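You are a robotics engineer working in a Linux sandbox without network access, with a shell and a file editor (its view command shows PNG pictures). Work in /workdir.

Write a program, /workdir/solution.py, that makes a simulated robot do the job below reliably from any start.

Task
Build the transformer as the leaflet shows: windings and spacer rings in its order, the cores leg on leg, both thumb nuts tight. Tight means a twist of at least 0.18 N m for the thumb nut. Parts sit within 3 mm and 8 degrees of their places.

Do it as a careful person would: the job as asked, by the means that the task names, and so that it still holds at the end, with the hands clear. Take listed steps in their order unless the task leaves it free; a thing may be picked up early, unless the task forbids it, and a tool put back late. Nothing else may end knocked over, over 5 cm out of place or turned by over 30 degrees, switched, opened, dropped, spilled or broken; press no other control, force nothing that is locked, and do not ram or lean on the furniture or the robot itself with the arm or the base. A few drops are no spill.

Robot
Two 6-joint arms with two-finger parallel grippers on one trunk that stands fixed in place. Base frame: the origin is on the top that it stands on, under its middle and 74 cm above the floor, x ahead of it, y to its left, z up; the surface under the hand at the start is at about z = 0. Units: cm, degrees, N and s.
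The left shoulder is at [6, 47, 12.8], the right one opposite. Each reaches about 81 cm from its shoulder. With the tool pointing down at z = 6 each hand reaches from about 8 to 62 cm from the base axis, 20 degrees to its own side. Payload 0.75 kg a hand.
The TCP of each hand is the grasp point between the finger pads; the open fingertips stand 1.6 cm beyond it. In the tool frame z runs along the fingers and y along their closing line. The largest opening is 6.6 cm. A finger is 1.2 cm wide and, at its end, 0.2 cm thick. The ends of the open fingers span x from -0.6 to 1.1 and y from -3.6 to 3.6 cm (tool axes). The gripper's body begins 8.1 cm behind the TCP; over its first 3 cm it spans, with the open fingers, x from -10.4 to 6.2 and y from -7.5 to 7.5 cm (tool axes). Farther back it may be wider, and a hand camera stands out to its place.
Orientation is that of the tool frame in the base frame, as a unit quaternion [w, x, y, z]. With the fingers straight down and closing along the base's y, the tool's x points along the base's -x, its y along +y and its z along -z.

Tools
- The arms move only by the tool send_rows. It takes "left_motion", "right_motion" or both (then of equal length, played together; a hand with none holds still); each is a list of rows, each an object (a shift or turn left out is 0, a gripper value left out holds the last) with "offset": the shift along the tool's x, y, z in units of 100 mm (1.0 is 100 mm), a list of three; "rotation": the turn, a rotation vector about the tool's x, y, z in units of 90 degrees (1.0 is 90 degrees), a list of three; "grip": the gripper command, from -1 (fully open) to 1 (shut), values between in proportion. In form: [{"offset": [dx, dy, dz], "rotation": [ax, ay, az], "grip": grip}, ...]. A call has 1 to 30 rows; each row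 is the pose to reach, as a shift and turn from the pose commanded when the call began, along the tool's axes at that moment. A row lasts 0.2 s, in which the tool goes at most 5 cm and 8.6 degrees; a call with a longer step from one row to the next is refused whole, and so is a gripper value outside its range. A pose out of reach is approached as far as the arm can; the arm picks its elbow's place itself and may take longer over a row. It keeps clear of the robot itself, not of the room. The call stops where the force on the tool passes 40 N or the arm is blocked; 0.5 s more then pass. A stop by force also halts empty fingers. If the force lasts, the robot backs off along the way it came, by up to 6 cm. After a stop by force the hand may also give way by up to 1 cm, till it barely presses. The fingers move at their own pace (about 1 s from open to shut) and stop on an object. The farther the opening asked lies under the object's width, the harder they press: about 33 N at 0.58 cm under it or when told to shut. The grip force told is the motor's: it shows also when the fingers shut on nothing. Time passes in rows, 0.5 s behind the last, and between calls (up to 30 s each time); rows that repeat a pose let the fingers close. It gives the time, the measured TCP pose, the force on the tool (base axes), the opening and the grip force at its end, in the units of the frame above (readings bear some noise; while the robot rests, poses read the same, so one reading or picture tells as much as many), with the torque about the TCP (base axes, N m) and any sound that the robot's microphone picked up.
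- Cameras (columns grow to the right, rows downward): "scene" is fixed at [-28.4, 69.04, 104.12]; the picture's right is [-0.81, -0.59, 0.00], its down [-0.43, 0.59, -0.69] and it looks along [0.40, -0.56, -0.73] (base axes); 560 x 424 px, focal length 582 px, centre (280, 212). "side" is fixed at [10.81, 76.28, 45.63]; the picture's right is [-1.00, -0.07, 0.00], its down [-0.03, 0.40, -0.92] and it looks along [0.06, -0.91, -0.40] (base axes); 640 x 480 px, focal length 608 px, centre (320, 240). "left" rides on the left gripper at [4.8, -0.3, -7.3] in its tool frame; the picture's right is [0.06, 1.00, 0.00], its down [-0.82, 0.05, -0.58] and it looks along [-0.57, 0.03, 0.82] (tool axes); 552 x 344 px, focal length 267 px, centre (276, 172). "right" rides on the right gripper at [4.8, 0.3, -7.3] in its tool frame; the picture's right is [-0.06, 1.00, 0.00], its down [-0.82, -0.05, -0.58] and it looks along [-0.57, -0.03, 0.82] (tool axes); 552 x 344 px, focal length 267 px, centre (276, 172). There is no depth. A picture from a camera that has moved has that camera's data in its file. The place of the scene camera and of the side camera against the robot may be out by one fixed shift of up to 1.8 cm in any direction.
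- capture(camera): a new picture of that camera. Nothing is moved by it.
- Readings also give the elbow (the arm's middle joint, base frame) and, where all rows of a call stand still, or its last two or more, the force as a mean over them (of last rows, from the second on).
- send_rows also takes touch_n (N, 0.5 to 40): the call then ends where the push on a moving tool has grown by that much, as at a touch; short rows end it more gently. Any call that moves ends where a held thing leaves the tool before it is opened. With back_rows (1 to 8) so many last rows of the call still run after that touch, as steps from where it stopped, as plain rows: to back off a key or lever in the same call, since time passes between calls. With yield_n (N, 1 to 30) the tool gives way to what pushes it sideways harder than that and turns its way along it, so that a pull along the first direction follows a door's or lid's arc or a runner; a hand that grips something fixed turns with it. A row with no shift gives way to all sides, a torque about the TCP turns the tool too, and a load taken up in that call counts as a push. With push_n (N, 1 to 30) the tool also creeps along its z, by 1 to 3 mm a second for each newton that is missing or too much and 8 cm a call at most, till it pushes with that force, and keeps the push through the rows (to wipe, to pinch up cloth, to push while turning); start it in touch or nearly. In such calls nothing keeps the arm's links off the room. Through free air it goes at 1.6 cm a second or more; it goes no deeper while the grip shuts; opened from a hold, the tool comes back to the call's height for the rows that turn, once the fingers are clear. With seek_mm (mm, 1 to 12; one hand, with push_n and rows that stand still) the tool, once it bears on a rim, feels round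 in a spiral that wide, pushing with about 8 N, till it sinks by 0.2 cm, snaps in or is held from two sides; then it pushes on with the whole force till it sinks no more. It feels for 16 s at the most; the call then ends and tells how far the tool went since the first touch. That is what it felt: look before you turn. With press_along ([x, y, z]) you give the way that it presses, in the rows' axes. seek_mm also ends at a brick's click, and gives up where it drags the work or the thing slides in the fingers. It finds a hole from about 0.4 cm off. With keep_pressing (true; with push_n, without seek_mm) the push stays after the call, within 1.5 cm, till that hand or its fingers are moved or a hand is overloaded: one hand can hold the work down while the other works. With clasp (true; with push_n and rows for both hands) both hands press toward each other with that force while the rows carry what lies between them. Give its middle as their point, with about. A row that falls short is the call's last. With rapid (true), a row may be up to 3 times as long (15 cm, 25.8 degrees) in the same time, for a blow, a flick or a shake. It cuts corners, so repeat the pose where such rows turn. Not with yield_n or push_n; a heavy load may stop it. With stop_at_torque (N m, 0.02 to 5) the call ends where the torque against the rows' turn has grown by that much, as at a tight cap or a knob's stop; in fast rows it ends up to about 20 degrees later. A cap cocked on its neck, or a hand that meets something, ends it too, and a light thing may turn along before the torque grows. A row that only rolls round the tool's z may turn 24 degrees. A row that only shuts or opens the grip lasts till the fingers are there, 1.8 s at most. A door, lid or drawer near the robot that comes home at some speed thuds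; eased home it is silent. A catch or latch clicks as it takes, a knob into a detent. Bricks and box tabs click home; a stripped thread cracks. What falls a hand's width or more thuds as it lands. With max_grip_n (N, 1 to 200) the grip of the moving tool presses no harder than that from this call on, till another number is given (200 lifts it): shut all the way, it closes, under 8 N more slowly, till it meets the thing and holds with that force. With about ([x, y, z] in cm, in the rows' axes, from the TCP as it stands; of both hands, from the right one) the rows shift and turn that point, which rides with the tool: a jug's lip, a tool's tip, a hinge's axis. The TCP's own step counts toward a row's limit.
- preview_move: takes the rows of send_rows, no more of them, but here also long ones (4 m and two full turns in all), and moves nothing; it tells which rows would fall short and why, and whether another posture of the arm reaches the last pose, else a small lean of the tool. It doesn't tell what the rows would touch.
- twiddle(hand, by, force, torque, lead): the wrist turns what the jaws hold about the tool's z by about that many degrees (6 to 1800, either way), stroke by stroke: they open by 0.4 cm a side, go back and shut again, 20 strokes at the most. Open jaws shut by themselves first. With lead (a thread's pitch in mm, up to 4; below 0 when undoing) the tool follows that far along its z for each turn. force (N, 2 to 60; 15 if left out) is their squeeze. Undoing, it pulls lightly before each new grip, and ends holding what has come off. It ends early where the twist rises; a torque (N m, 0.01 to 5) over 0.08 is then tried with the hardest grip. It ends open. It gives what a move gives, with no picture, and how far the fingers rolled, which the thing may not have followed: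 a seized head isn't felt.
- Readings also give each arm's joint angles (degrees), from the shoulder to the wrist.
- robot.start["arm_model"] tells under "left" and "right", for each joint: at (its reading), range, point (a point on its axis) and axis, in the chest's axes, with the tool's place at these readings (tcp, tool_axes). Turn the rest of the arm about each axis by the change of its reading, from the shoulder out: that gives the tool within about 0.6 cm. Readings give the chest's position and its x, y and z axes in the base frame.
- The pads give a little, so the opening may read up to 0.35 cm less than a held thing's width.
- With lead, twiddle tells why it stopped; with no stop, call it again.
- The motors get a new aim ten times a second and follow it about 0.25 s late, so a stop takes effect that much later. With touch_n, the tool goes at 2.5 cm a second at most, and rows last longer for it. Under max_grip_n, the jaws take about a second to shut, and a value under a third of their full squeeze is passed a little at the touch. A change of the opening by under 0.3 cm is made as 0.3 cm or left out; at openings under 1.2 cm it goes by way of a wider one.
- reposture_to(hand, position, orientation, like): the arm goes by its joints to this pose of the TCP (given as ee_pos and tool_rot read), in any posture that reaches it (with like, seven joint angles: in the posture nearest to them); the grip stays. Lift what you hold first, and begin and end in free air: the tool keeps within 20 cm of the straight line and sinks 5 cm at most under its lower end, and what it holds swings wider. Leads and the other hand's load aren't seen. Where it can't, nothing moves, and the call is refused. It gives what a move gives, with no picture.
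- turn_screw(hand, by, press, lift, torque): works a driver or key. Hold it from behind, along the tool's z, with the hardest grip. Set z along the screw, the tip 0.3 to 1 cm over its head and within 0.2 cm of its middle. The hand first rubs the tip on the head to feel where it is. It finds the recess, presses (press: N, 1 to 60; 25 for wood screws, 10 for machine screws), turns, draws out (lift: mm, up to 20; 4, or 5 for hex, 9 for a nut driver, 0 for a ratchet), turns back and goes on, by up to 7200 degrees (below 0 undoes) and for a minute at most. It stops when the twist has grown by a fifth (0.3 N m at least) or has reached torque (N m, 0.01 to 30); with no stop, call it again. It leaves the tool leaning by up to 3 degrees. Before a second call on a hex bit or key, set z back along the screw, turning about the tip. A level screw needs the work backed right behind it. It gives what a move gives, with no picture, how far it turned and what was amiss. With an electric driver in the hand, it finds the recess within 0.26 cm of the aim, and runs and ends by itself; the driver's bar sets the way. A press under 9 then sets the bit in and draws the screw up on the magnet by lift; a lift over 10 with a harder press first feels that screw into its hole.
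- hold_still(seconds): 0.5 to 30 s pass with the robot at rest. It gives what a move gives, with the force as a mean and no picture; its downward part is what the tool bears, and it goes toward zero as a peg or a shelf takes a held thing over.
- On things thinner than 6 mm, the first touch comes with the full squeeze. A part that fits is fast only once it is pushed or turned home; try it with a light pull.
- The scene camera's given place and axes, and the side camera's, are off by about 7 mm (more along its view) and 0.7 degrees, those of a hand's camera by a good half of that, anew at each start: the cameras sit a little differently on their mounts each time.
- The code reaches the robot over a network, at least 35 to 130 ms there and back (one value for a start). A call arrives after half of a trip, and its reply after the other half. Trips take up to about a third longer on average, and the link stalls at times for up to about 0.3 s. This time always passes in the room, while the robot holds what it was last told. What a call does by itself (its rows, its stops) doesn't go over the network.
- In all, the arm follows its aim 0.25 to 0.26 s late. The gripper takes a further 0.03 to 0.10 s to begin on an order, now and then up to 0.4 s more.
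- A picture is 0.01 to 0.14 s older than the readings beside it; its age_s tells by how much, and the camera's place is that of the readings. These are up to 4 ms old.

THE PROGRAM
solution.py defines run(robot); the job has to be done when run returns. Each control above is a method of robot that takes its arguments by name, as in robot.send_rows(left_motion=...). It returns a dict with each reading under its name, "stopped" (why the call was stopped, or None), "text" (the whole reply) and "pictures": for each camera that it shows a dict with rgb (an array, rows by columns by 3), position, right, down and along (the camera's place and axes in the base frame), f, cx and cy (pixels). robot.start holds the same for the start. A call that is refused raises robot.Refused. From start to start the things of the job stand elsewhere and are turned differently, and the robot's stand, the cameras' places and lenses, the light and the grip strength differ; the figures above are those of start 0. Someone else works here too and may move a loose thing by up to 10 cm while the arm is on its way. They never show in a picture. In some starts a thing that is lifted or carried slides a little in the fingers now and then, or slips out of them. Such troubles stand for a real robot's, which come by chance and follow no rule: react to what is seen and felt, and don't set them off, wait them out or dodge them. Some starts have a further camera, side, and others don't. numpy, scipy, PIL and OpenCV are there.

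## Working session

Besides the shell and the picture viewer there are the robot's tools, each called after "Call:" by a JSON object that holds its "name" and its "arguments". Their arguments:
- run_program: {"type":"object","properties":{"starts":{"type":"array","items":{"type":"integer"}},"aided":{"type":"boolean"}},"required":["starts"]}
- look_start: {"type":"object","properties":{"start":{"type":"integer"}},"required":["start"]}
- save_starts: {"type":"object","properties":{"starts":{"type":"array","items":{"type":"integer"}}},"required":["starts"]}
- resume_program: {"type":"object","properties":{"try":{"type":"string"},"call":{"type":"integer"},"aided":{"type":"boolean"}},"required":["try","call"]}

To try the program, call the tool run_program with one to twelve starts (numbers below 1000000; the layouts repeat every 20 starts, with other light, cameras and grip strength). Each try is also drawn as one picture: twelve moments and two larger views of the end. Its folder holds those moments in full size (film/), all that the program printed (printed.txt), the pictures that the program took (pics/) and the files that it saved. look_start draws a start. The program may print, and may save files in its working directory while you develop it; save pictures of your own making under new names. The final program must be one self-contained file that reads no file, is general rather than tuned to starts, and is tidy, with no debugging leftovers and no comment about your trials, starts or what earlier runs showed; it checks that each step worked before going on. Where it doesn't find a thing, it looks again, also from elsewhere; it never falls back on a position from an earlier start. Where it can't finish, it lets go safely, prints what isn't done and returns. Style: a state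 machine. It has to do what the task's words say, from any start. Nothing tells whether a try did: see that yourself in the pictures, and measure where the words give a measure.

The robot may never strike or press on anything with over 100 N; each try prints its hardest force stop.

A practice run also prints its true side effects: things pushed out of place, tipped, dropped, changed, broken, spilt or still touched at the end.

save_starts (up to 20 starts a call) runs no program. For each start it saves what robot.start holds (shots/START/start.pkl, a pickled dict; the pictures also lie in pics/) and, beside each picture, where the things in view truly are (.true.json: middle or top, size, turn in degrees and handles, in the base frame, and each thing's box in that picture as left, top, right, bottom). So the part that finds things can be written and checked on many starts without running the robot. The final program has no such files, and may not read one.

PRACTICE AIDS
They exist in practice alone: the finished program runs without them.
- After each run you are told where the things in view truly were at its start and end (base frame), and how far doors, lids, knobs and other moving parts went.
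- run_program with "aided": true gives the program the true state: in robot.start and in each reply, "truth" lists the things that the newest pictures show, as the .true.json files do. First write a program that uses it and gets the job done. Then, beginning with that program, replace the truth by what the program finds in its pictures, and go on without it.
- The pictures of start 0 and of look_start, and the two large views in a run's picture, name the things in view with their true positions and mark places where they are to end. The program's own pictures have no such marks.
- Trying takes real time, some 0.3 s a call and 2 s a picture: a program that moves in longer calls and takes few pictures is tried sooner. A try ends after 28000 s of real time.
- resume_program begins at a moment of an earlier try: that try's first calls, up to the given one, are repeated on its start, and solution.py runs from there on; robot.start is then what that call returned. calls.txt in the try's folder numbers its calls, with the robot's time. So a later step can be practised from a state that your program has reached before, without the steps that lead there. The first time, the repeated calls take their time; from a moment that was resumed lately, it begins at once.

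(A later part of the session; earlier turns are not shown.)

```bash
cd /workdir && wc -l src/*.py && cat src/a_geom.py src/b_arm.py
```

```text
   120 src/a_geom.py
   282 src/b_arm.py
   198 src/c_shapes.py
   245 src/d_eye.py
    58 src/e_calib.py
   144 src/f_find.py
   174 src/g_bench.py
    91 src/g_lost.py
   320 src/h_plan.py
   656 src/i_job.py
    76 src/z_dev.py
  2364 total
import collections
import copy
import functools
import itertools
import math

import cv2
import numpy as np
from scipy.spatial.transform import Rotation

DEG = math.pi / 180
DOWN = np.diag([-1.0, 1.0, -1.0])
UP = np.array([0.0, 0.0, 1.0])


# ---------------------------------------------------------------- rigid motions

def rot(v):
    angle = math.sqrt(v[0] ** 2 + v[1] ** 2 + v[2] ** 2)
    if angle < 1e-12:
        return np.eye(3)
    k = np.array([[0, -v[2], v[1]], [v[2], 0, -v[0]], [-v[1], v[0], 0]]) / angle
    return np.eye(3) + math.sin(angle) * k + (1 - math.cos(angle)) * k @ k


def rot_x(a):
    return rot([a, 0, 0])


def rot_y(a):
    return rot([0, a, 0])


def rot_z(a):
    return rot([0, 0, a])


def rotvec(R):
    return Rotation.from_matrix(R).as_rotvec()


def pose(R=None, p=(0, 0, 0)):
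    T = np.eye(4)
    if R is not None:
        T[:3, :3] = R
    T[:3, 3] = p
    return T


def inv(T):
    return pose(T[:3, :3].T, -T[:3, :3].T @ T[:3, 3])


def apply(T, points):
    return np.asarray(points) @ T[:3, :3].T + T[:3, 3]


def twist(x):
    return pose(rot(x[3:6]), x[:3])


def untwist(T):
    return np.r_[T[:3, 3], rotvec(T[:3, :3])]


def shifted(T, by):
    return pose(T[:3, :3], T[:3, 3] + by)


def at_height(T, z):
    return pose(T[:3, :3], (T[0, 3], T[1, 3], z))


def yaw_of(T):
    return math.atan2(-T[0, 1], T[1, 1])


def wrap(angle, period=2 * math.pi):
    return (angle + period / 2) % period - period / 2


def tilt_of(T):
    return math.acos(max(-1.0, min(1.0, T[2, 2])))


def lean(T):
    return min(tilt_of(T), math.pi - tilt_of(T))


def turned(T, R, point):
    """T, turned by R (outer axes) about one of its own points."""
    return pose(R @ T[:3, :3], apply(T, point) - R @ T[:3, :3] @ point)


def flat(v):
    return math.hypot(v[0], v[1])


def apart(A, B):
    return flat(A[:3, 3] - B[:3, 3])


def info(*sigmas):
    """Information matrix of a pose from three spreads in cm and three in degrees."""
    return np.diag((np.array(sigmas, float) * [1, 1, 1, DEG, DEG, DEG]) ** -2)


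def in_axes(information, R):
    both = np.kron(np.eye(2), R)
    return both.T @ information @ both


def hand_pose(p, yaw=0.0, pitch=0.0):
    return pose(rot_z(yaw) @ DOWN @ rot_y(pitch), p)


class Trouble(Exception):
    """A step did not work out; the state machine decides what to do about it."""


# ---------------------------------------------------------------- the arms

JOINTS = [0, 1, 3, 4, 5, 6]
UPPER, OFFSET, FORE, HAND = 30.0, 5.955, 30.0, 19.98
TIP_X, TIP_Z = 0.35, 1.65
TIPS = np.array([TIP_X, 0, TIP_Z])
SUBSETS = [np.array(s) for s in itertools.product((False, True), repeat=6)][1:]


class Chain:
    """Nominal kinematics of one arm."""

    def __init__(self, model, chest):
        self.sign = -np.sign(model['axis'][0][2])
        self.shoulder = np.array(model['point'][1]) + np.round(chest, 1)
        limits = np.array(model['range'])[JOINTS] * DEG
        self.low, self.high = limits[:, 0], limits[:, 1]
        wrist = [OFFSET, 0, UPPER + FORE]
        self.points = self.shoulder + np.array(
            [[0, 0, 0], [0, 0, 0], [OFFSET, 0, UPPER], wrist, wrist, wrist])
        self.axes = np.array([[0, 0, -self.sign], [0, 1, 0], [0, 1, 0],
                              [0, 0, -self.sign], [0, 1, 0], [0, 0, -self.sign]], float)

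    def links(self, q):
        R, t, points, axes = np.eye(3), np.zeros(3), [], []
        for point, axis, angle in zip(self.points, self.axes, q):
            points.append(R @ point + t)
            axes.append(R @ axis)
            turn = rot(axis * angle)
            t = t + R @ (point - turn @ point)
            R = R @ turn
        return pose(R, points[5] + HAND * R[:, 2]), np.array(points), np.array(axes)

    def forward(self, q):
        return self.links(q)[0]

    def jacobian(self, q, point):
        _, points, axes = self.links(q)
        return np.vstack([np.cross(axes, point - points).T, axes.T])

    def weights(self, q):
        """Rough gravity torque on each joint, N m."""
        T, points, axes = self.links(q)
        masses = [(points[1] + points[2]) / 2, (points[2] + points[4]) / 2, points[4] + 9 * T[:3, 2]]
        torque = np.zeros(6)
        for joint, first in ((1, 0), (2, 1), (3, 2), (4, 2)):
            arm = sum(m - points[joint] for m in masses[first:])
            torque[joint] = 0.09 * (arm[0] * axes[joint, 1] - arm[1] * axes[joint, 0])
        return torque

    def inverse(self, T):
        wrist = T[:3, 3] - HAND * T[:3, 2] - self.shoulder
        azimuth, radius = math.atan2(wrist[1], wrist[0]), flat(wrist)
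        upper, bend = math.hypot(OFFSET, UPPER), math.atan2(OFFSET, UPPER)
        cosine = (wrist @ wrist - upper ** 2 - FORE ** 2) / (2 * upper * FORE)
        elbow = math.acos(max(-1.0, min(1.0, cosine)))
        lift = (math.atan2(radius, wrist[2]) - bend
                - math.atan2(FORE * math.sin(elbow), upper + FORE * math.cos(elbow)))
        M = (rot_z(azimuth) @ rot_y(lift + elbow + bend)).T @ T[:3, :3]
        return np.array([-self.sign * azimuth, lift, elbow + bend,
                         -self.sign * math.atan2(M[1, 2], M[0, 2]),
                         math.acos(max(-1.0, min(1.0, M[2, 2]))),
                         -self.sign * math.atan2(M[2, 1], -M[2, 0])])

    def allows(self, q, elbow=30 * DEG, margin=8 * DEG):
        """Whether a posture keeps off the joints' limits, and the elbow off the wall on the right."""
        swung_out = (UPPER * math.sin(q[1]) + OFFSET * math.cos(q[1])) * -math.sin(q[0])
        return bool((q > self.low + margin).all() and (q < self.high - margin).all() and swung_out < 8 + 6 * self.sign
                    and elbow < q[2] < 160 * DEG and q[4] > 15 * DEG and abs(q[3]) < 80 * DEG)


def grip_for(opening):
    return float(np.clip(1 - opening / 3.3, -1, 1))


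class Arm:
    """One arm. Poses are true tool poses: the readings corrected by the calibration.

    A joint only follows once its command leads it by enough to beat its friction.
    That lead has a middle and a half width, which grow with the joint's load. What
    they differ from their usual values is learnt from every move.
    """

    LEAD = np.array([[0, 0.14], [0.6, 0.44], [0, 0.38], [0, 0.12], [0, 0.17], [0, 0.16]]) * DEG
    LEAD_PER_LOAD = np.array([[0, 0], [-0.16, 0.075], [0, 0], [0, 0], [-0.5, 0], [0, 0]]) * DEG
    LEAD_DOUBT = np.array([[0.2, 0.04], [0.33, 0.15], [0.3, 0.1], [0.3, 0.04], [0.2, 0.05], [0.3, 0.04]]) * DEG
    SCATTER = np.array([0.06, 0.15, 0.18, 0.1, 0.17, 0.13]) * DEG
    WIGGLE = np.array([0, 0, 0, 0, 0, 2]) * DEG

    def __init__(self, robot, side):
        self.robot, self.side = robot, side
        self.chain = Chain(robot.start['arm_model'][side], robot.start['chest position'])
        self.errors = np.zeros(13)
        self.learnt, self.doubt = np.zeros((6, 2)), self.LEAD_DOUBT[:, :, None] ** 2 * np.eye(2)
        self.read(robot.start)
        self.command, self.idle = self.reading.copy(), self.q.copy()
        self.finger_mount = self.bench_colour = None

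    def read(self, reply):
        w, x, y, z = reply[self.side + '_tool_rot']
        self.reply = reply  #DEV
        self.reading = pose(Rotation.from_quat([x, y, z, w]).as_matrix(), reply[self.side + '_ee_pos'])
        self.q = self.chain.inverse(self.reading)
        self.width = reply[self.side + '_width']
        self.push = reply[self.side + '_force'][2]
        self.twist = -float(self.reading[:3, 2] @ reply[self.side + '_ft_torque'])

    def correction(self, q):
        return self.errors[:6] + np.r_[0, self.errors[6:10], 0] * self.chain.weights(q)

    def true_pose(self, q):
        return self.chain.forward(q + self.correction(q))

    @property
    def tool(self):
        return self.true_pose(self.q)

    @property
    def mount(self):
        """The camera in the tool's frame."""
        return pose(p=TIPS) @ twist(np.r_[0, 0, self.errors[10:], 0]) @ pose(p=-TIPS) @ self.finger_mount

    def joints_for(self, T):
        q = self.chain.inverse(T)
        return q - self.correction(q)

    def reaches(self, T, **limits):
        return (self.chain.allows(self.chain.inverse(T), **{**limits, 'margin': 0})
                and self.chain.allows(self.joints_for(T), **limits))

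    def rows_to(self, targets):
        rows = []
        for T in targets:
            step = untwist(inv(self.command) @ T)
            rows.append({'offset': (step[:3] / 10).tolist(), 'rotation': (step[3:] / (90 * DEG)).tolist()})
        return rows

    def drive(self, targets, grip=None, **options):
        """Sends poses as rows; tells whether they ran to their end."""
        rows = self.rows_to(targets)
        if grip is not None:
            rows[0]['grip'] = grip
        reply = self.robot.send_rows(**{self.side + '_motion': rows}, **options)
        self.read(reply)
        lost = untwist(inv(targets[-1]) @ self.reading)
        cut = bool(reply['stopped']) or 'out of reach' in reply['text']
        astray = np.linalg.norm(lost[:3]) > 5 or np.linalg.norm(lost[3:]) > 10 * DEG
        self.command = targets[-1]
        if cut or astray:
            self.command, self.idle = self.reading.copy(), self.q.copy()
        log_move(self, reply, cut, astray)  #DEV
        return not (cut or astray)

    def send(self, commands, **options):
        """Plays joint commands, split where a step would be too long for a row."""
        targets, last = [], self.command
        for q in commands:
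            T = self.chain.forward(q)
            step = untwist(inv(last) @ T)
            parts = max(1, math.ceil(np.linalg.norm(step[:3]) / 4.8), math.ceil(np.linalg.norm(step[3:]) / (8.3 * DEG)))
            targets += [last @ twist(step * k / parts) for k in range(1, parts + 1)]
            last = T
        return all(self.drive(targets[first:first + 30], **options) for first in range(0, len(targets), 30))

    def leads(self, q):
        return self.LEAD + self.LEAD_PER_LOAD * self.chain.weights(q)[:, None] + self.learnt

    def play(self, path, learn=True, **options):
        """Follows a path of joint angles: moving joints with the lead of their direction, the others idle."""
        before, commands, heading = self.q, [], np.zeros(6)
        reach = np.abs(np.array(path) - self.q).max(0)
        kept = math.exp(-reach[:5].max() / (60 * DEG))
        self.learnt[:, 0] *= kept
        self.doubt *= np.outer((kept, 1), (kept, 1))
        self.doubt[:, 0, 0] += (1 - kept ** 2) * self.LEAD_DOUBT[:, 0] ** 2
        start = self.q  #DEV
        for q in path:
            heading = np.where((reach > 0.03 * DEG) & (np.abs(q - before) > 1e-5), np.sign(q - before), heading)
            middle, half = self.leads(q).T
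            commands.append(np.where(heading == 0, self.idle, q + middle + heading * half))
            before = q
        if not self.send(commands + commands[-1:], **options):
            return False
        log_play(self, start, path, commands[-1], heading, learn)  #DEV
        self.idle = commands[-1] - 0.8 * heading * half
        for j in np.flatnonzero(heading) if learn else ():
            H = np.array([1, heading[j]])
            spread = H @ self.doubt[j] @ H + self.SCATTER[j] ** 2
            surprise = np.clip(path[-1][j] - self.q[j], -2.5 * spread ** 0.5, 2.5 * spread ** 0.5)
            gain = self.doubt[j] @ H / spread
            self.learnt[j] += gain * surprise
            self.doubt[j] += np.diag((self.SCATTER[j] * np.array([0.25, 0.05])) ** 2) - np.outer(gain, H @ self.doubt[j])
        self.learnt[:, 1] = np.clip(self.learnt[:, 1], -2 * self.LEAD_DOUBT[:, 1], 2 * self.LEAD_DOUBT[:, 1])
        return True

    def line(self, start, goal, step, swing=7.5 * DEG):
        """Poses along a straight line; the wrist rolls the way that its range allows."""
        first, last = self.joints_for(start), self.joints_for(goal)
        turn = yaw_of(goal) - yaw_of(start)
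        rolled = self.chain.sign * ((last[5] - first[5]) - (last[0] - first[0]))
        turn = rolled + wrap(turn - rolled)
        tilt = rotvec((rot_z(turn) @ start[:3, :3]).T @ goal[:3, :3])
        way = goal[:3, 3] - start[:3, 3]
        count = max(1, math.ceil(np.linalg.norm(way) / step),
                    math.ceil((abs(turn) + np.linalg.norm(tilt)) / swing))
        return [pose(rot_z(turn * s) @ start[:3, :3] @ rot(tilt * s), start[:3, 3] + way * s)
                for s in np.arange(1, count + 1) / count]

    def move(self, *goals, step=3.0, **options):
        path = [self.joints_for(T) for start, goal in zip((self.tool,) + goals, goals) for T in self.line(start, goal, step)]
        if not self.play(path, **options):
            raise Trouble('the %s arm was stopped on its way' % self.side)

    def miss(self, goal, point, q=None):
        tool = self.true_pose(self.q if q is None else q)
        return np.r_[apply(goal, point) - apply(tool, point), rotvec(goal[:3, :3] @ tool[:3, :3].T)]

    def swung(self, q, point, z):
        """The joint angles q, with the shoulder alone swung till a point of the tool is at height z."""
        q = q.copy()
        for _ in range(3):
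            at = apply(self.true_pose(q), point)
            q[1] += (z - at[2]) / self.chain.jacobian(q, at)[2, 1]
        return q

    def settle(self, goal, point, side, height, tilt, yaw, tries, swing=False):
        """Brings a point of the tool onto its goal, each time with the joints that do it best.

        With swing, the shoulder stays: the others are set so that it alone can go the rest of the way.
        The wrist wiggles as well, since the motors ignore an aim that has hardly changed.
        """
        scale = 1 / np.array([side, side, height, tilt * DEG, tilt * DEG, yaw * DEG])
        moving = np.array([1, not swing, 1, 1, 1, 1])
        for attempt in range(tries + 1):
            q = self.swung(self.q, point, apply(goal, point)[2]) if swing else self.q
            error = self.miss(goal, point, q) * scale
            if max(flat(error), abs(error[2]), flat(error[3:]), abs(error[5])) < 1 + (attempt / tries) ** 2:
                return True
            if attempt == tries:
                return False
            J = self.chain.jacobian(q + self.correction(q), apply(self.true_pose(q), point)) * scale[:, None]
            best, change = np.inf, np.zeros(6)
            for used in SUBSETS:
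                A = J[:, used]
                dq = np.linalg.solve(A.T @ A + 1e-3 * np.eye(used.sum()), A.T @ error)
                cost = np.sum((error - A @ dq) ** 2) + np.sum((A * (moving * self.SCATTER)[used]) ** 2)
                if cost < best and moving[used].any():
                    best, change = cost, np.zeros(6)
                    change[used] = dq * moving[used]
            say('   s', error / scale / [1, 1, 1, DEG, DEG, DEG], change / DEG)  #DEV
            if not self.play([self.q + change + self.WIGGLE, self.q + change]):
                raise Trouble('the %s arm was stopped while settling' % self.side)

    def dip(self, point, z):
        """Lowers a point of the tool to height z with the shoulder alone, unless it meets something first."""
        free, way = self.push, self.swung(self.q, point, z) - self.q
        moving = self.play([self.q + way * share for share in (0.3, 0.55, 0.8, 1)], learn=False)
        for _ in range(3):
            if not moving or apply(self.tool, point)[2] < z + 0.06 or self.push > min(free + 4.5, 12):
                return
            say('   dip more', apply(self.tool, point)[2] - z, self.push)  #DEV
            way = self.swung(self.q, point, max(z, apply(self.tool, point)[2] - 0.2)) - self.q
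            moving = self.send([self.chain.inverse(self.command) + way] * 2)
            self.idle += way * moving

    def roll(self, by, step, **options):
        """Rolls the wrist alone about the tool's z, in rows of step degrees; tells whether it got there."""
        count, each = math.ceil(abs(by) / (step * DEG)), min(30, 170 // step)
        targets = [self.command @ pose(rot_z(by * (k + 1) / count)) for k in range(count)]
        done = all(self.drive(targets[first:first + each], **options) for first in range(0, count, each))
        self.idle[5] = self.chain.inverse(self.command)[5]
        return done

    def grip(self, opening, force=None):
        """Sets the fingers to an opening in cm; the arm holds still."""
        self.drive([self.command] * 3, grip_for(opening), **({'max_grip_n': force} if force else {}))

    def look(self):
        picture = self.robot.capture(camera=self.side)['pictures'][self.side]
        if self.finger_mount is None:
            self.finger_mount = inv(self.reading) @ camera_pose(picture)
        return View(picture, self)
```

```bash
cd /workdir && cat src/c_shapes.py src/d_eye.py
```

```text
# ---------------------------------------------------------------- shapes of the things (cm)

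class Shape:
    """A body of prisms and tubes, with sample points on its edges. Its origin is at its foot."""

    def __init__(self, name, size, colour=None, bore=None, step=0.22, reversible=False):
        self.name, self.colour, self.bore, self.step = name, colour, bore, step
        self.length, self.width, self.height = size[0] / 2, size[1] / 2, size[2]
        self.is_round, self.reversible = bore is not None, reversible
        self.middle, self.over = UP * self.height / 2, pose(DOWN, UP * self.height)
        self.prisms, self.tubes = [], []
        self.points, self.tangents = np.zeros((0, 3)), np.zeros((0, 3))

    def outside(self, x, y):
        """How far points lie outside the footprint."""
        if self.is_round:
            return np.hypot(x, y) - self.width
        return np.maximum(np.abs(x) - self.length, np.abs(y) - self.width)

    def lowest(self, T):
        return apply(T, self.points)[:, 2].min()

    def add_edge(self, points, tangents):
        self.points = np.vstack([self.points, points])
        self.tangents = np.vstack([self.tangents, tangents])

    def line(self, a, b):
        a, b = np.array(a, float), np.array(b, float)
        length = np.linalg.norm(b - a)
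        n = max(2, round(length / self.step))
        self.add_edge(a + np.outer((np.arange(n) + 0.5) / n, b - a), np.tile((b - a) / length, (n, 1)))

    def outline(self, corners):
        for k, corner in enumerate(corners):
            self.line(corners[k - 1], corner)

    def cage(self, first, second):
        self.outline(first)
        self.outline(second)
        for a, b in zip(first, second):
            self.line(a, b)

    def prism(self, corners, z0, z1, material=1, edges=True):
        corners = np.array(corners, float)
        sides = np.roll(corners, -1, 0) - corners
        normals = np.c_[sides[:, 1], -sides[:, 0]] / np.linalg.norm(sides, axis=1)[:, None]
        walls = np.c_[normals, np.zeros(len(normals)), (normals * corners).sum(1)]
        self.prisms.append((np.r_[walls, [[0, 0, 1, z1], [0, 0, -1, -z0]]], material))
        if edges:
            self.cage([(*c, z0) for c in corners], [(*c, z1) for c in corners])

    def box(self, xs, ys, zs, material=1, edges=False):
        (x0, x1), (y0, y1) = sorted(xs), sorted(ys)
        self.prism([(x0, y0), (x1, y0), (x1, y1), (x0, y1)], *sorted(zs), material, edges)

    def tube(self, x, inner, outer, z0, z1, material=1, rims=(0, 1)):
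        self.tubes.append((x, inner, outer, z0, z1, material))
        for z, r in itertools.product([(z0, z1)[k] for k in rims], (inner, outer)):
            if r:
                a = np.linspace(0, 2 * math.pi, max(16, round(2 * math.pi * r / self.step)), endpoint=False)
                self.add_edge(np.c_[x + r * np.cos(a), r * np.sin(a), np.full(len(a), z)],
                              np.c_[-np.sin(a), np.cos(a), 0 * a])

    def edges(self, eye):
        """Edge points and their tangents, with the flanks of the tubes as seen from eye."""
        points, tangents = [self.points], [self.tangents]
        for x, _, r, z0, z1, _ in self.tubes:
            n, to_eye = max(1, round((z1 - z0) / self.step)), eye[:2] - (x, 0)
            for side in (-1, 1):
                a = math.atan2(to_eye[1], to_eye[0]) + side * math.acos(min(1.0, r / (flat(to_eye) + 1e-9)))
                heights = z0 + (np.arange(n) + 0.5) / n * (z1 - z0)
                points.append(np.c_[np.full(n, x + r * math.cos(a)), np.full(n, r * math.sin(a)), heights])
                tangents.append(np.tile(UP, (n, 1)))
        return np.vstack(points), np.vstack(tangents)

    def cast(self, T, rays):
        """Depth and material that camera rays meet, the shape standing at T in the camera's frame."""
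        eye, rays = inv(T)[:3, 3], rays @ T[:3, :3]
        depth, met = np.full(len(rays), np.inf), np.zeros(len(rays), int)

        def note(enter, leave, material):
            nearer = (enter < leave) & (enter < depth)
            depth[nearer], met[nearer] = enter[nearer], material

        with np.errstate(divide='ignore', invalid='ignore'):
            for planes, material in self.prisms:
                slope = planes[:, :3] @ rays.T + 1e-12
                t = (planes[:, 3] - planes[:, :3] @ eye)[:, None] / slope
                note(np.where(slope < 0, t, 0).max(0), np.where(slope > 0, t, np.inf).min(0), material)
            for x, inner, outer, z0, z1, material in self.tubes:
                origin, level = eye[:2] - (x, 0), rays[:, 0] ** 2 + rays[:, 1] ** 2 + 1e-12
                middle = -(rays[:, :2] @ origin) / level
                square = middle ** 2 - origin @ origin / level
                ends = (np.array([[z0], [z1]]) - eye[2]) / rays[:, 2]
                half, bore = np.sqrt(square + outer ** 2 / level), np.sqrt(square + inner ** 2 / level)
                enter = np.maximum(np.maximum(ends.min(0), middle - half), 0)
                enter = np.where(np.abs(enter - middle) < bore, middle + bore, enter)
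                note(enter, np.minimum(ends.max(0), middle + half), material)
        return depth, met


class Assembly:
    """Shapes that stand together, fitted to a picture as one body."""

    step = 0.25

    def __init__(self, members):
        self.members = members

    def edges(self, eye):
        found = [(at, *shape.edges(apply(inv(at), eye))) for shape, at in self.members]
        return (np.vstack([apply(at, points) for at, points, _ in found]),
                np.vstack([tangents @ at[:3, :3].T for at, _, tangents in found]))

    def cast(self, T, rays):
        depth, met = np.full(len(rays), np.inf), np.zeros(len(rays), int)
        for k, (shape, at) in enumerate(self.members):
            reach, material = shape.cast(T @ at, rays)
            nearer = reach < depth
            depth[nearer], met[nearer] = reach[nearer], material[nearer] + 4 * k
        return depth, met


PLATE_TOP, POCKET_TOP, STUD_X, PILLAR_TOP, STUD_TOP, REST_TOP = 0.8, 1.3, 5.0, 7.08, 8.78, 1.4
YOKE, FLANGE = 0.8, 0.17


def rectangle(x, y, z):
    return [(-x, -y, z), (x, -y, z), (x, y, z), (-x, y, z)]


def base_shape():
    shape = Shape('base', (14.34, 8.33, STUD_TOP), step=0.3)
    shape.box((-7.17, 7.17), (-4.165, 4.165), (PLATE_TOP - 0.01, PLATE_TOP))
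    shape.outline(rectangle(7.17, 4.165, PLATE_TOP))
    for x, y in ((3.075, 1.18), (3.425, 1.52)):
        shape.cage(rectangle(x, y, PLATE_TOP), rectangle(x, y, POCKET_TOP))
    for s in (-1, 1):
        shape.box((s * 3.075, s * 3.425), (-1.52, 1.52), (PLATE_TOP, POCKET_TOP), 2)
        shape.box((-3.425, 3.425), (s * 1.18, s * 1.52), (PLATE_TOP, POCKET_TOP), 2)
        hexagon = [(s * STUD_X + 0.577 * math.cos(k * 60 * DEG), 0.577 * math.sin(k * 60 * DEG)) for k in range(6)]
        shape.prism(hexagon, PLATE_TOP, PILLAR_TOP, 3)
        shape.tube(s * STUD_X, 0, 0.29, PILLAR_TOP, STUD_TOP - 0.1, 3, ())
        shape.tube(s * STUD_X, 0, 0.2, STUD_TOP - 0.1, STUD_TOP, 3, (1,))
    return shape


def core_shape(name, legs_up):
    shape = Shape(name, (6, 2.194, 3.08), 'dark')
    foot, yoke, leg, top = [z if legs_up else 3.08 - z for z in (0, YOKE, 2.96, 3.08)]
    shape.box((-3, 3), (-1.097, 1.097), (foot, yoke))
    for s in (-1, 1):
        shape.box((s * 2.275, s * 3), (-1.097, 1.097), (yoke, top))
    shape.tube(0, 0, 1.078, *sorted((yoke, leg)))
    side = [(-3, foot), (3, foot), (3, top), (2.275, top), (2.275, yoke), (-2.275, yoke), (-2.275, top), (-3, top)]
    shape.cage([(x, -1.097, z) for x, z in side], [(x, 1.097, z) for x, z in side])
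    return shape


def former_shape():
    shape = Shape('coil former', (4.2, 4.2, 4.4), 'brown', 0)
    shape.tube(0, 1.125, 1.36, FLANGE, 4.4)
    shape.tube(0, 1.125, 2.1, 0, FLANGE)
    return shape


def ring_shape(name, colour, height):
    shape = Shape(name, (4.2, 4.2, height), colour, 1.41, reversible=True)
    shape.tube(0, 1.41, 2.1, 0, height - min(0.08, 0.1 * height))
    return shape


def nut_shape():
    shape = Shape('thumb nut', (2.5, 2.5, 1.3), 'brass', 0.32, step=0.16)
    shape.tube(0, 0.318, 1.2, 1.2, 1.3, rims=(1,))
    shape.tube(0, 0, 1.255, 0.45, 1.2)
    shape.tube(0, 0.34, 0.72, 0, 0.45, rims=(0,))
    return shape


def bar_shape():
    shape = Shape('clamp bar', (11.5, 1.96, 0.9), 'steel', reversible=True)
    shape.box((-4.27, 4.27), (-0.98, 0.98), (0, 0.9), edges=True)
    for s in (-1, 1):
        shape.tube(s * STUD_X, 0.4, 0.76, 0, 0.9)
    return shape


BASE, FORMER, BAR, NUT = base_shape(), former_shape(), bar_shape(), nut_shape()
CORES = LOWER_CORE, UPPER_CORE = core_shape('lower core', True), core_shape('upper core', False)
COPPER = ring_shape('copper winding', 'copper', 1.4)
TAPED = ring_shape('taped winding', 'yellow', 1.1)
RED = ring_shape('red winding', 'red', 0.8)
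SPACER = ring_shape('spacer ring', 'white', 0.4)
POCKET = Shape('pocket', (6.85, 3.04, POCKET_TOP - PLATE_TOP))
LEAFLET_ORDER = (LOWER_CORE, FORMER, COPPER, SPACER, TAPED, SPACER, RED, UPPER_CORE, BAR, NUT, NUT)


# ---------------------------------------------------------------- seeing with a hand camera

FINGER = np.array([[1.576, 1.781, -2.0], [0.847, 0.183, TIP_Z], [0.847, -0.015, TIP_Z],
                   [-0.134, -0.015, TIP_Z], [-1.459, 0.356, -2.0]])
Edges = collections.namedtuple('Edges', 'points pixels normals weights')
Fit = collections.namedtuple('Fit', 'pose information support amount')


def camera_pose(picture):
    u, _, vt = np.linalg.svd(np.c_[picture['right'], picture['down'], picture['along']])
    return pose(u @ vt, picture['position'])


def finger_outline(side, width):
    return (FINGER + [0, width / 2, 0]) * [1, side, 1]


class View:
    """A picture from a hand camera, with the state of its arm."""

    def __init__(self, picture, arm):
        self.arm, self.q, self.width = arm, arm.q, arm.width
        self.rgb, self.f = picture['rgb'], picture['f']
        self.centre = np.array([picture['cx'], picture['cy']]) - 0.5
        self.image = cv2.GaussianBlur(self.rgb.astype(np.float32), (0, 0), 0.6)
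        self.hidden = np.zeros(self.rgb.shape[:2], np.uint8)

    @property
    def camera(self):
        return self.arm.true_pose(self.q) @ self.arm.mount

    def among(self, scene):
        """Shapes with their poses in the base frame, as they stand in the camera's."""
        eye = inv(self.camera)
        return [(shape, eye @ place) for shape, place in scene]

    def hide_fingers(self):
        drop = 60 if self.width > 6.2 else 30
        for side in (-1, 1):
            outer, *tip, inner = self.project(apply(inv(self.arm.finger_mount), finger_outline(side, self.width)))
            outer = tip[0] + (outer - tip[0]) * drop / (outer[1] - tip[0][1])
            inner = tip[2] + (inner - tip[2]) * 300 / (inner[1] - tip[2][1])
            corners = [outer, *tip, inner, inner + (side * 900, 0), outer + (side * 900, 0)]
            cv2.fillPoly(self.hidden, [np.rint(corners).astype(np.int32)], 1)
        self.hidden = cv2.dilate(self.hidden, np.ones((3, 3), np.uint8))
        return self

    def project(self, points):
        return points[..., :2] / np.maximum(points[..., 2:], 0.1) * self.f + self.centre

    def rays(self, pixels):
        return np.c_[(pixels - self.centre) / self.f, np.ones(len(pixels))]

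    def on_level(self, pixels, z):
        camera = self.camera
        rays = self.rays(np.atleast_2d(pixels)) @ camera[:3, :3].T
        return camera[:3, 3] + rays * ((z - camera[2, 3]) / np.minimum(rays[:, 2:], -0.05))

    def shows(self, pixels):
        rows, columns = self.hidden.shape
        u, v = np.rint(pixels[..., 0]).astype(int), np.rint(pixels[..., 1]).astype(int)
        inside = (u >= 1) & (u < columns - 1) & (v >= 1) & (v < rows - 1)
        return inside & (self.hidden[v * inside, u * inside] == 0)

    def normals(self, T, points, tangents):
        """Pixels of edge points, the edges' normals there and their foreshortening."""
        seen = apply(T, points)
        pixels = self.project(seen)
        along = self.project(seen + 0.01 * tangents @ T[:3, :3].T) - pixels
        length = np.linalg.norm(along, axis=1) + 1e-9
        return pixels, np.c_[along[:, 1], -along[:, 0]] / length[:, None], length * seen[:, 2] / self.f * 100

    def edges(self, shape, T, others=(), gap=2.5):
        """The edge points of a shape at T (camera frame) that nothing hides, and how much each counts."""
        points, tangents = shape.edges(inv(T)[:3, 3])
        pixels, normals, length = self.normals(T, points, tangents)
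        depth = apply(T, points)[:, 2]
        keep = (depth > 1) & (length > 0.25) & self.shows(pixels + gap * normals) & self.shows(pixels - gap * normals)
        points, pixels, normals, length, depth = [a[keep] for a in (points, pixels, normals, length, depth)]
        across = np.array([-gap, -0.15, 0, 0.15, gap])
        rays = self.rays((pixels + across[:, None, None] * normals).reshape(-1, 2))
        reach, met = [a.reshape(5, -1) for a in shape.cast(T, rays)]
        keep = (reach[2] > depth - 0.03) & (met[0] == met[1]) & (met[3] == met[4]) & (met[1] + met[3] > 0)
        for other, at in others:
            keep &= (other.cast(at, rays)[0].reshape(5, -1)[::2] > depth - 0.25).all(0)
        outline = (met[1] != met[3])[keep]
        points, pixels, normals, length, depth = [a[keep] for a in (points, pixels, normals, length, depth)]
        between = pixels[None] - pixels[:, None]
        along = np.abs(between[..., 0] * normals[:, None, 1] - between[..., 1] * normals[:, None, 0])
        beside = np.abs((between * normals[:, None]).sum(2))
        crowded = ((along < 0.6 * shape.step * self.f / depth) & (beside > 0.7) & (beside < 3)
                   & (np.abs(normals @ normals.T) > 0.8)).any(1)
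        weights = np.where(outline, np.where(crowded, 0.7, 1.0), np.where(crowded, 0.05, 0.4)) * length
        return Edges(points, pixels, normals, weights)

    def steps(self, pixels, normals, reach):
        """Where the colour steps along each normal, and how strongly."""
        s = np.arange(-reach - 1, reach + 1.01, 0.5)
        aside = np.array([-1.2, 0, 1.2])[None, :, None, None] * np.c_[-normals[:, 1], normals[:, 0]][:, None, None]
        grid = pixels[:, None, None] + s[None, None, :, None] * normals[:, None, None] + aside
        profile = sample(self.image, grid.reshape(-1, len(s), 2)).reshape(len(pixels), 3, len(s), 3).mean(1)
        slope = np.linalg.norm(profile[:, 2:] - profile[:, :-2], axis=2)
        a, b, c = slope[:, :-2], slope[:, 1:-1], slope[:, 2:]
        peak = (b >= a) & (b > c)
        place = s[2:-2] + np.where(peak, 0.25 * (a - c) / np.minimum(a - 2 * b + c, -1e-6), 0)
        return place, np.where(peak, b / np.sqrt(profile[:, 2:-2].mean(2) + 20), 0)

    def pull(self, T, start, spread, edges, reach):
        """Moves T so that the edge points lie on colour steps, held back towards start by spread."""
        points, pixels, normals, weights = edges
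        place, strength = self.steps(pixels, normals, reach)
        merit = strength ** 2 / (strength ** 2 + 0.25) * (strength > 0.2)
        merit *= np.sqrt(strength / (strength.max(1, keepdims=True) + 1e-9))
        each = np.arange(len(points))
        for softness in reach * np.array([0.6, 0.4, 0.3, 0.25]):
            seen = apply(T, points)
            gaps = place - ((self.project(seen) - pixels) * normals).sum(1)[:, None]
            scores = merit / (1 + (gaps / softness) ** 2) ** 2
            best = scores.argmax(1)
            gap, weight = gaps[each, best], 4 * scores[each, best] * weights
            slope = np.c_[normals, -(normals * seen[:, :2]).sum(1) / seen[:, 2]] * (self.f / seen[:, 2:]) @ T[:3, :3]
            J = np.c_[slope, np.cross(points, slope)]
            information = J.T @ (J * weight[:, None])
            T = T @ twist(np.linalg.solve(information + spread, J.T @ (weight * gap) + spread @ untwist(inv(T) @ start)))
        found = (np.abs(gap) < 1) & (weight > 0)
        return Fit(T, information, weights[found].sum() / weights.sum(), weights.sum())

    def fit(self, shape, T, spread, others=(), reaches=(6, 3.5, 2.5, 2)):
        """Fits a shape's edges to the picture, beginning at T (camera frame)."""
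        fit = Fit(T, np.zeros((6, 6)), 0.0, 0.0)
        for reach in reaches:
            edges = self.edges(shape, fit.pose, others)
            if len(edges.points) < 8:
                return fit._replace(support=0.0, amount=0.0)
            fit = self.pull(fit.pose, T, spread, edges, reach)
        return fit

    def colours(self):
        """How much each pixel looks like each material, judged against the bench's own colour."""
        r, g, b = np.log(self.image / self.arm.bench_colour + 0.03).transpose(2, 0, 1)
        light, warm = np.maximum(r, np.maximum(g, b)), r - b
        hue, vivid = (r - g) / np.maximum(warm, 0.2), ramp(warm, 0.33, 0.58)
        tint = cv2.blur(warm, (3, 3))
        bench = ramp(np.abs(tint), 0.08, 0.045) * ramp(light, -0.75, -0.6) * ramp(light, 0.55, 0.4)
        return {
            'yellow': vivid * ramp(hue, 0.34, 0.26),
            'brass': vivid * ramp(hue, 0.41, 0.35),
            'copper': vivid * ramp(hue, 0.33, 0.39) * ramp(hue, 0.72, 0.62),
            'red': vivid * ramp(hue, 0.65, 0.78) * ramp(light, -0.45, -0.2),
            'brown': ramp(r - g, 0.12, 0.24) * ramp(light, 0.1, -0.1) * ramp(hue, 0.4, 0.55),
            'dark': ramp(2.5 * np.clip(tint, 0, 0.1) - light, 0.25, 0.55) * ramp(r - g, 0.24, 0.14),
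            'white': ramp(np.minimum(r, b), -0.1, 0.7) * (1 - vivid),
            'steel': ramp(light, -0.25, 0.1) * (1 - bench) * (1 - vivid),
            'plain': 1 - vivid,
            'light': light,
            'bench': bench}

    def covered(self, shape, T, others=()):
        """A mask of the pixels in which a shape at T would show."""
        mask = np.zeros_like(self.hidden)
        outline = self.project(apply(T, shape.points))
        low = np.clip(outline.min(0) - 2, 0, mask.shape[::-1]).astype(int)
        high = np.clip(outline.max(0) + 3, low, mask.shape[::-1]).astype(int)
        pixels = np.mgrid[low[0]:high[0], low[1]:high[1]].reshape(2, -1).T
        depths = [body.cast(at, self.rays(pixels))[0] for body, at in [(shape, T), *others]]
        mask[pixels[:, 1], pixels[:, 0]] = (depths[0] < np.inf) & (depths[0] == np.min(depths, axis=0))
        return mask

    def mean(self, colour, mask):
        chosen = (mask > 0) & (self.hidden == 0)
        return float(self.colours[colour][chosen].sum() / (chosen.sum() + 3))

    def grain(self):
        """Direction of the colour steps at each pixel, as a doubled angle."""
        image = cv2.GaussianBlur(self.image, (0, 0), 1.1)
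        dx, dy = cv2.Sobel(image, cv2.CV_32F, 1, 0) / 8, cv2.Sobel(image, cv2.CV_32F, 0, 1) / 8
        xx, xy, yy = (dx * dx).sum(2), (dx * dy).sum(2), (dy * dy).sum(2)
        return np.dstack([xx - yy, 2 * xy]) * ((1 - self.hidden) / (xx + yy + 0.3 * (image.mean(2) + 20)))[..., None]

    def match(self, shape, T, others=()):
        """How well the picture's grain follows a shape's edges, for the direction of edge that it follows least."""
        _, pixels, normals, weights = self.edges(shape, T, others)
        if len(pixels) < 8:
            return 0.0
        a, b = normals.T
        along = (sample(self.grain, pixels[None])[0] * np.c_[a * a - b * b, 2 * a * b]).sum(1)
        shares = weights * (np.c_[np.cos(np.arange(8) * math.pi / 8), np.sin(np.arange(8) * math.pi / 8)] @ normals.T) ** 4
        return float((shares @ along / (shares.sum(1) + 0.5)).min())

    def slide(self, shape, starts, reach, others=()):
        """Slides a shape across the picture from each start to where its edges match; best matches first."""
        field, size, found = np.pad(self.grain, ((reach, reach), (reach, reach), (0, 0))), 2 * reach + 1, []
        for T in starts:
            edges, score = self.edges(shape, T, others), np.zeros((size, size))
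            for (u, v), (a, b), weight in zip(np.rint(edges.pixels).astype(int), edges.normals, edges.weights):
                score += field[v:v + size, u:u + size] @ (weight * np.array([a * a - b * b, 2 * a * b], np.float32))
            if len(edges.points) >= 10:
                v, u = np.unravel_index(score.argmax(), score.shape)
                by = np.array([u - reach, v - reach, 0]) * apply(T, edges.points)[:, 2].mean() / self.f
                found.append((score.max() / (edges.weights.sum() + 10), shifted(T, by)))
        return [T for _, T in sorted(found, key=lambda item: -item[0])] or list(starts)


def sample(image, pixels):
    return cv2.remap(image, pixels.astype(np.float32), None, cv2.INTER_LINEAR, borderMode=cv2.BORDER_REPLICATE)


def ramp(values, zero, one):
    return np.clip((values - zero) / (one - zero), 0, 1)


def grown(mask, by):
    disc = cv2.getStructuringElement(cv2.MORPH_ELLIPSE, (2 * abs(by) + 1,) * 2)
    return (cv2.dilate if by > 0 else cv2.erode)(mask.astype(np.uint8), disc)


def find_mount(views):
    """Finds where the camera really sits on the hand, from the outline of the open fingers."""
    view = copy.copy(views[0])
    view.image = np.median([v.image for v in views], axis=0)
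    points, tangents = [], []
    for side in (-1, 1):
        corners = finger_outline(side, view.width)
        for a, b, shares in ((0, 1, np.linspace(0, 0.94, 20)), (2, 3, np.linspace(0.2, 0.8, 8)),
                             (3, 4, np.linspace(0.06, 1, 20))):
            points.append(corners[a] + np.outer(shares, corners[b] - corners[a]))
            tangents.append(np.tile((corners[a] - corners[b]) * side, (len(shares), 1)))
    points, tangents, T = np.vstack(points), np.vstack(tangents), inv(view.arm.finger_mount)
    normals = view.normals(T, points, tangents)[1]
    shifts = np.array(list(itertools.product(*[np.arange(-r, r + 0.01, 0.1) for r in (1, 1, 2)])))
    pixels = view.project(apply(T, points)[None] + shifts[:, None])
    light = np.log(cv2.GaussianBlur(view.image.mean(2), (0, 0), 1.5) + 10)
    contrast = np.clip(sample(light, pixels + 2.5 * normals) - sample(light, pixels - 2.5 * normals), -0.6, 0.6)
    fit = start = Fit(shifted(T, shifts[contrast.mean(1).argmax()]), None, 0, 0)
    for reach in (5, 3, 2, 2):
        pixels, normals, _ = view.normals(fit.pose, points, tangents)
        edges = Edges(points, pixels, normals, view.shows(pixels + (0, 4)) * 1.0)
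        fit = view.pull(fit.pose, start.pose, info(0.3, 0.3, 0.3, 0.25, 0.25, 0.25), edges, reach)
    if fit.support < 0.7:
        raise Trouble('the %s camera does not see its own fingers' % view.arm.side)
    return inv(fit.pose)
```

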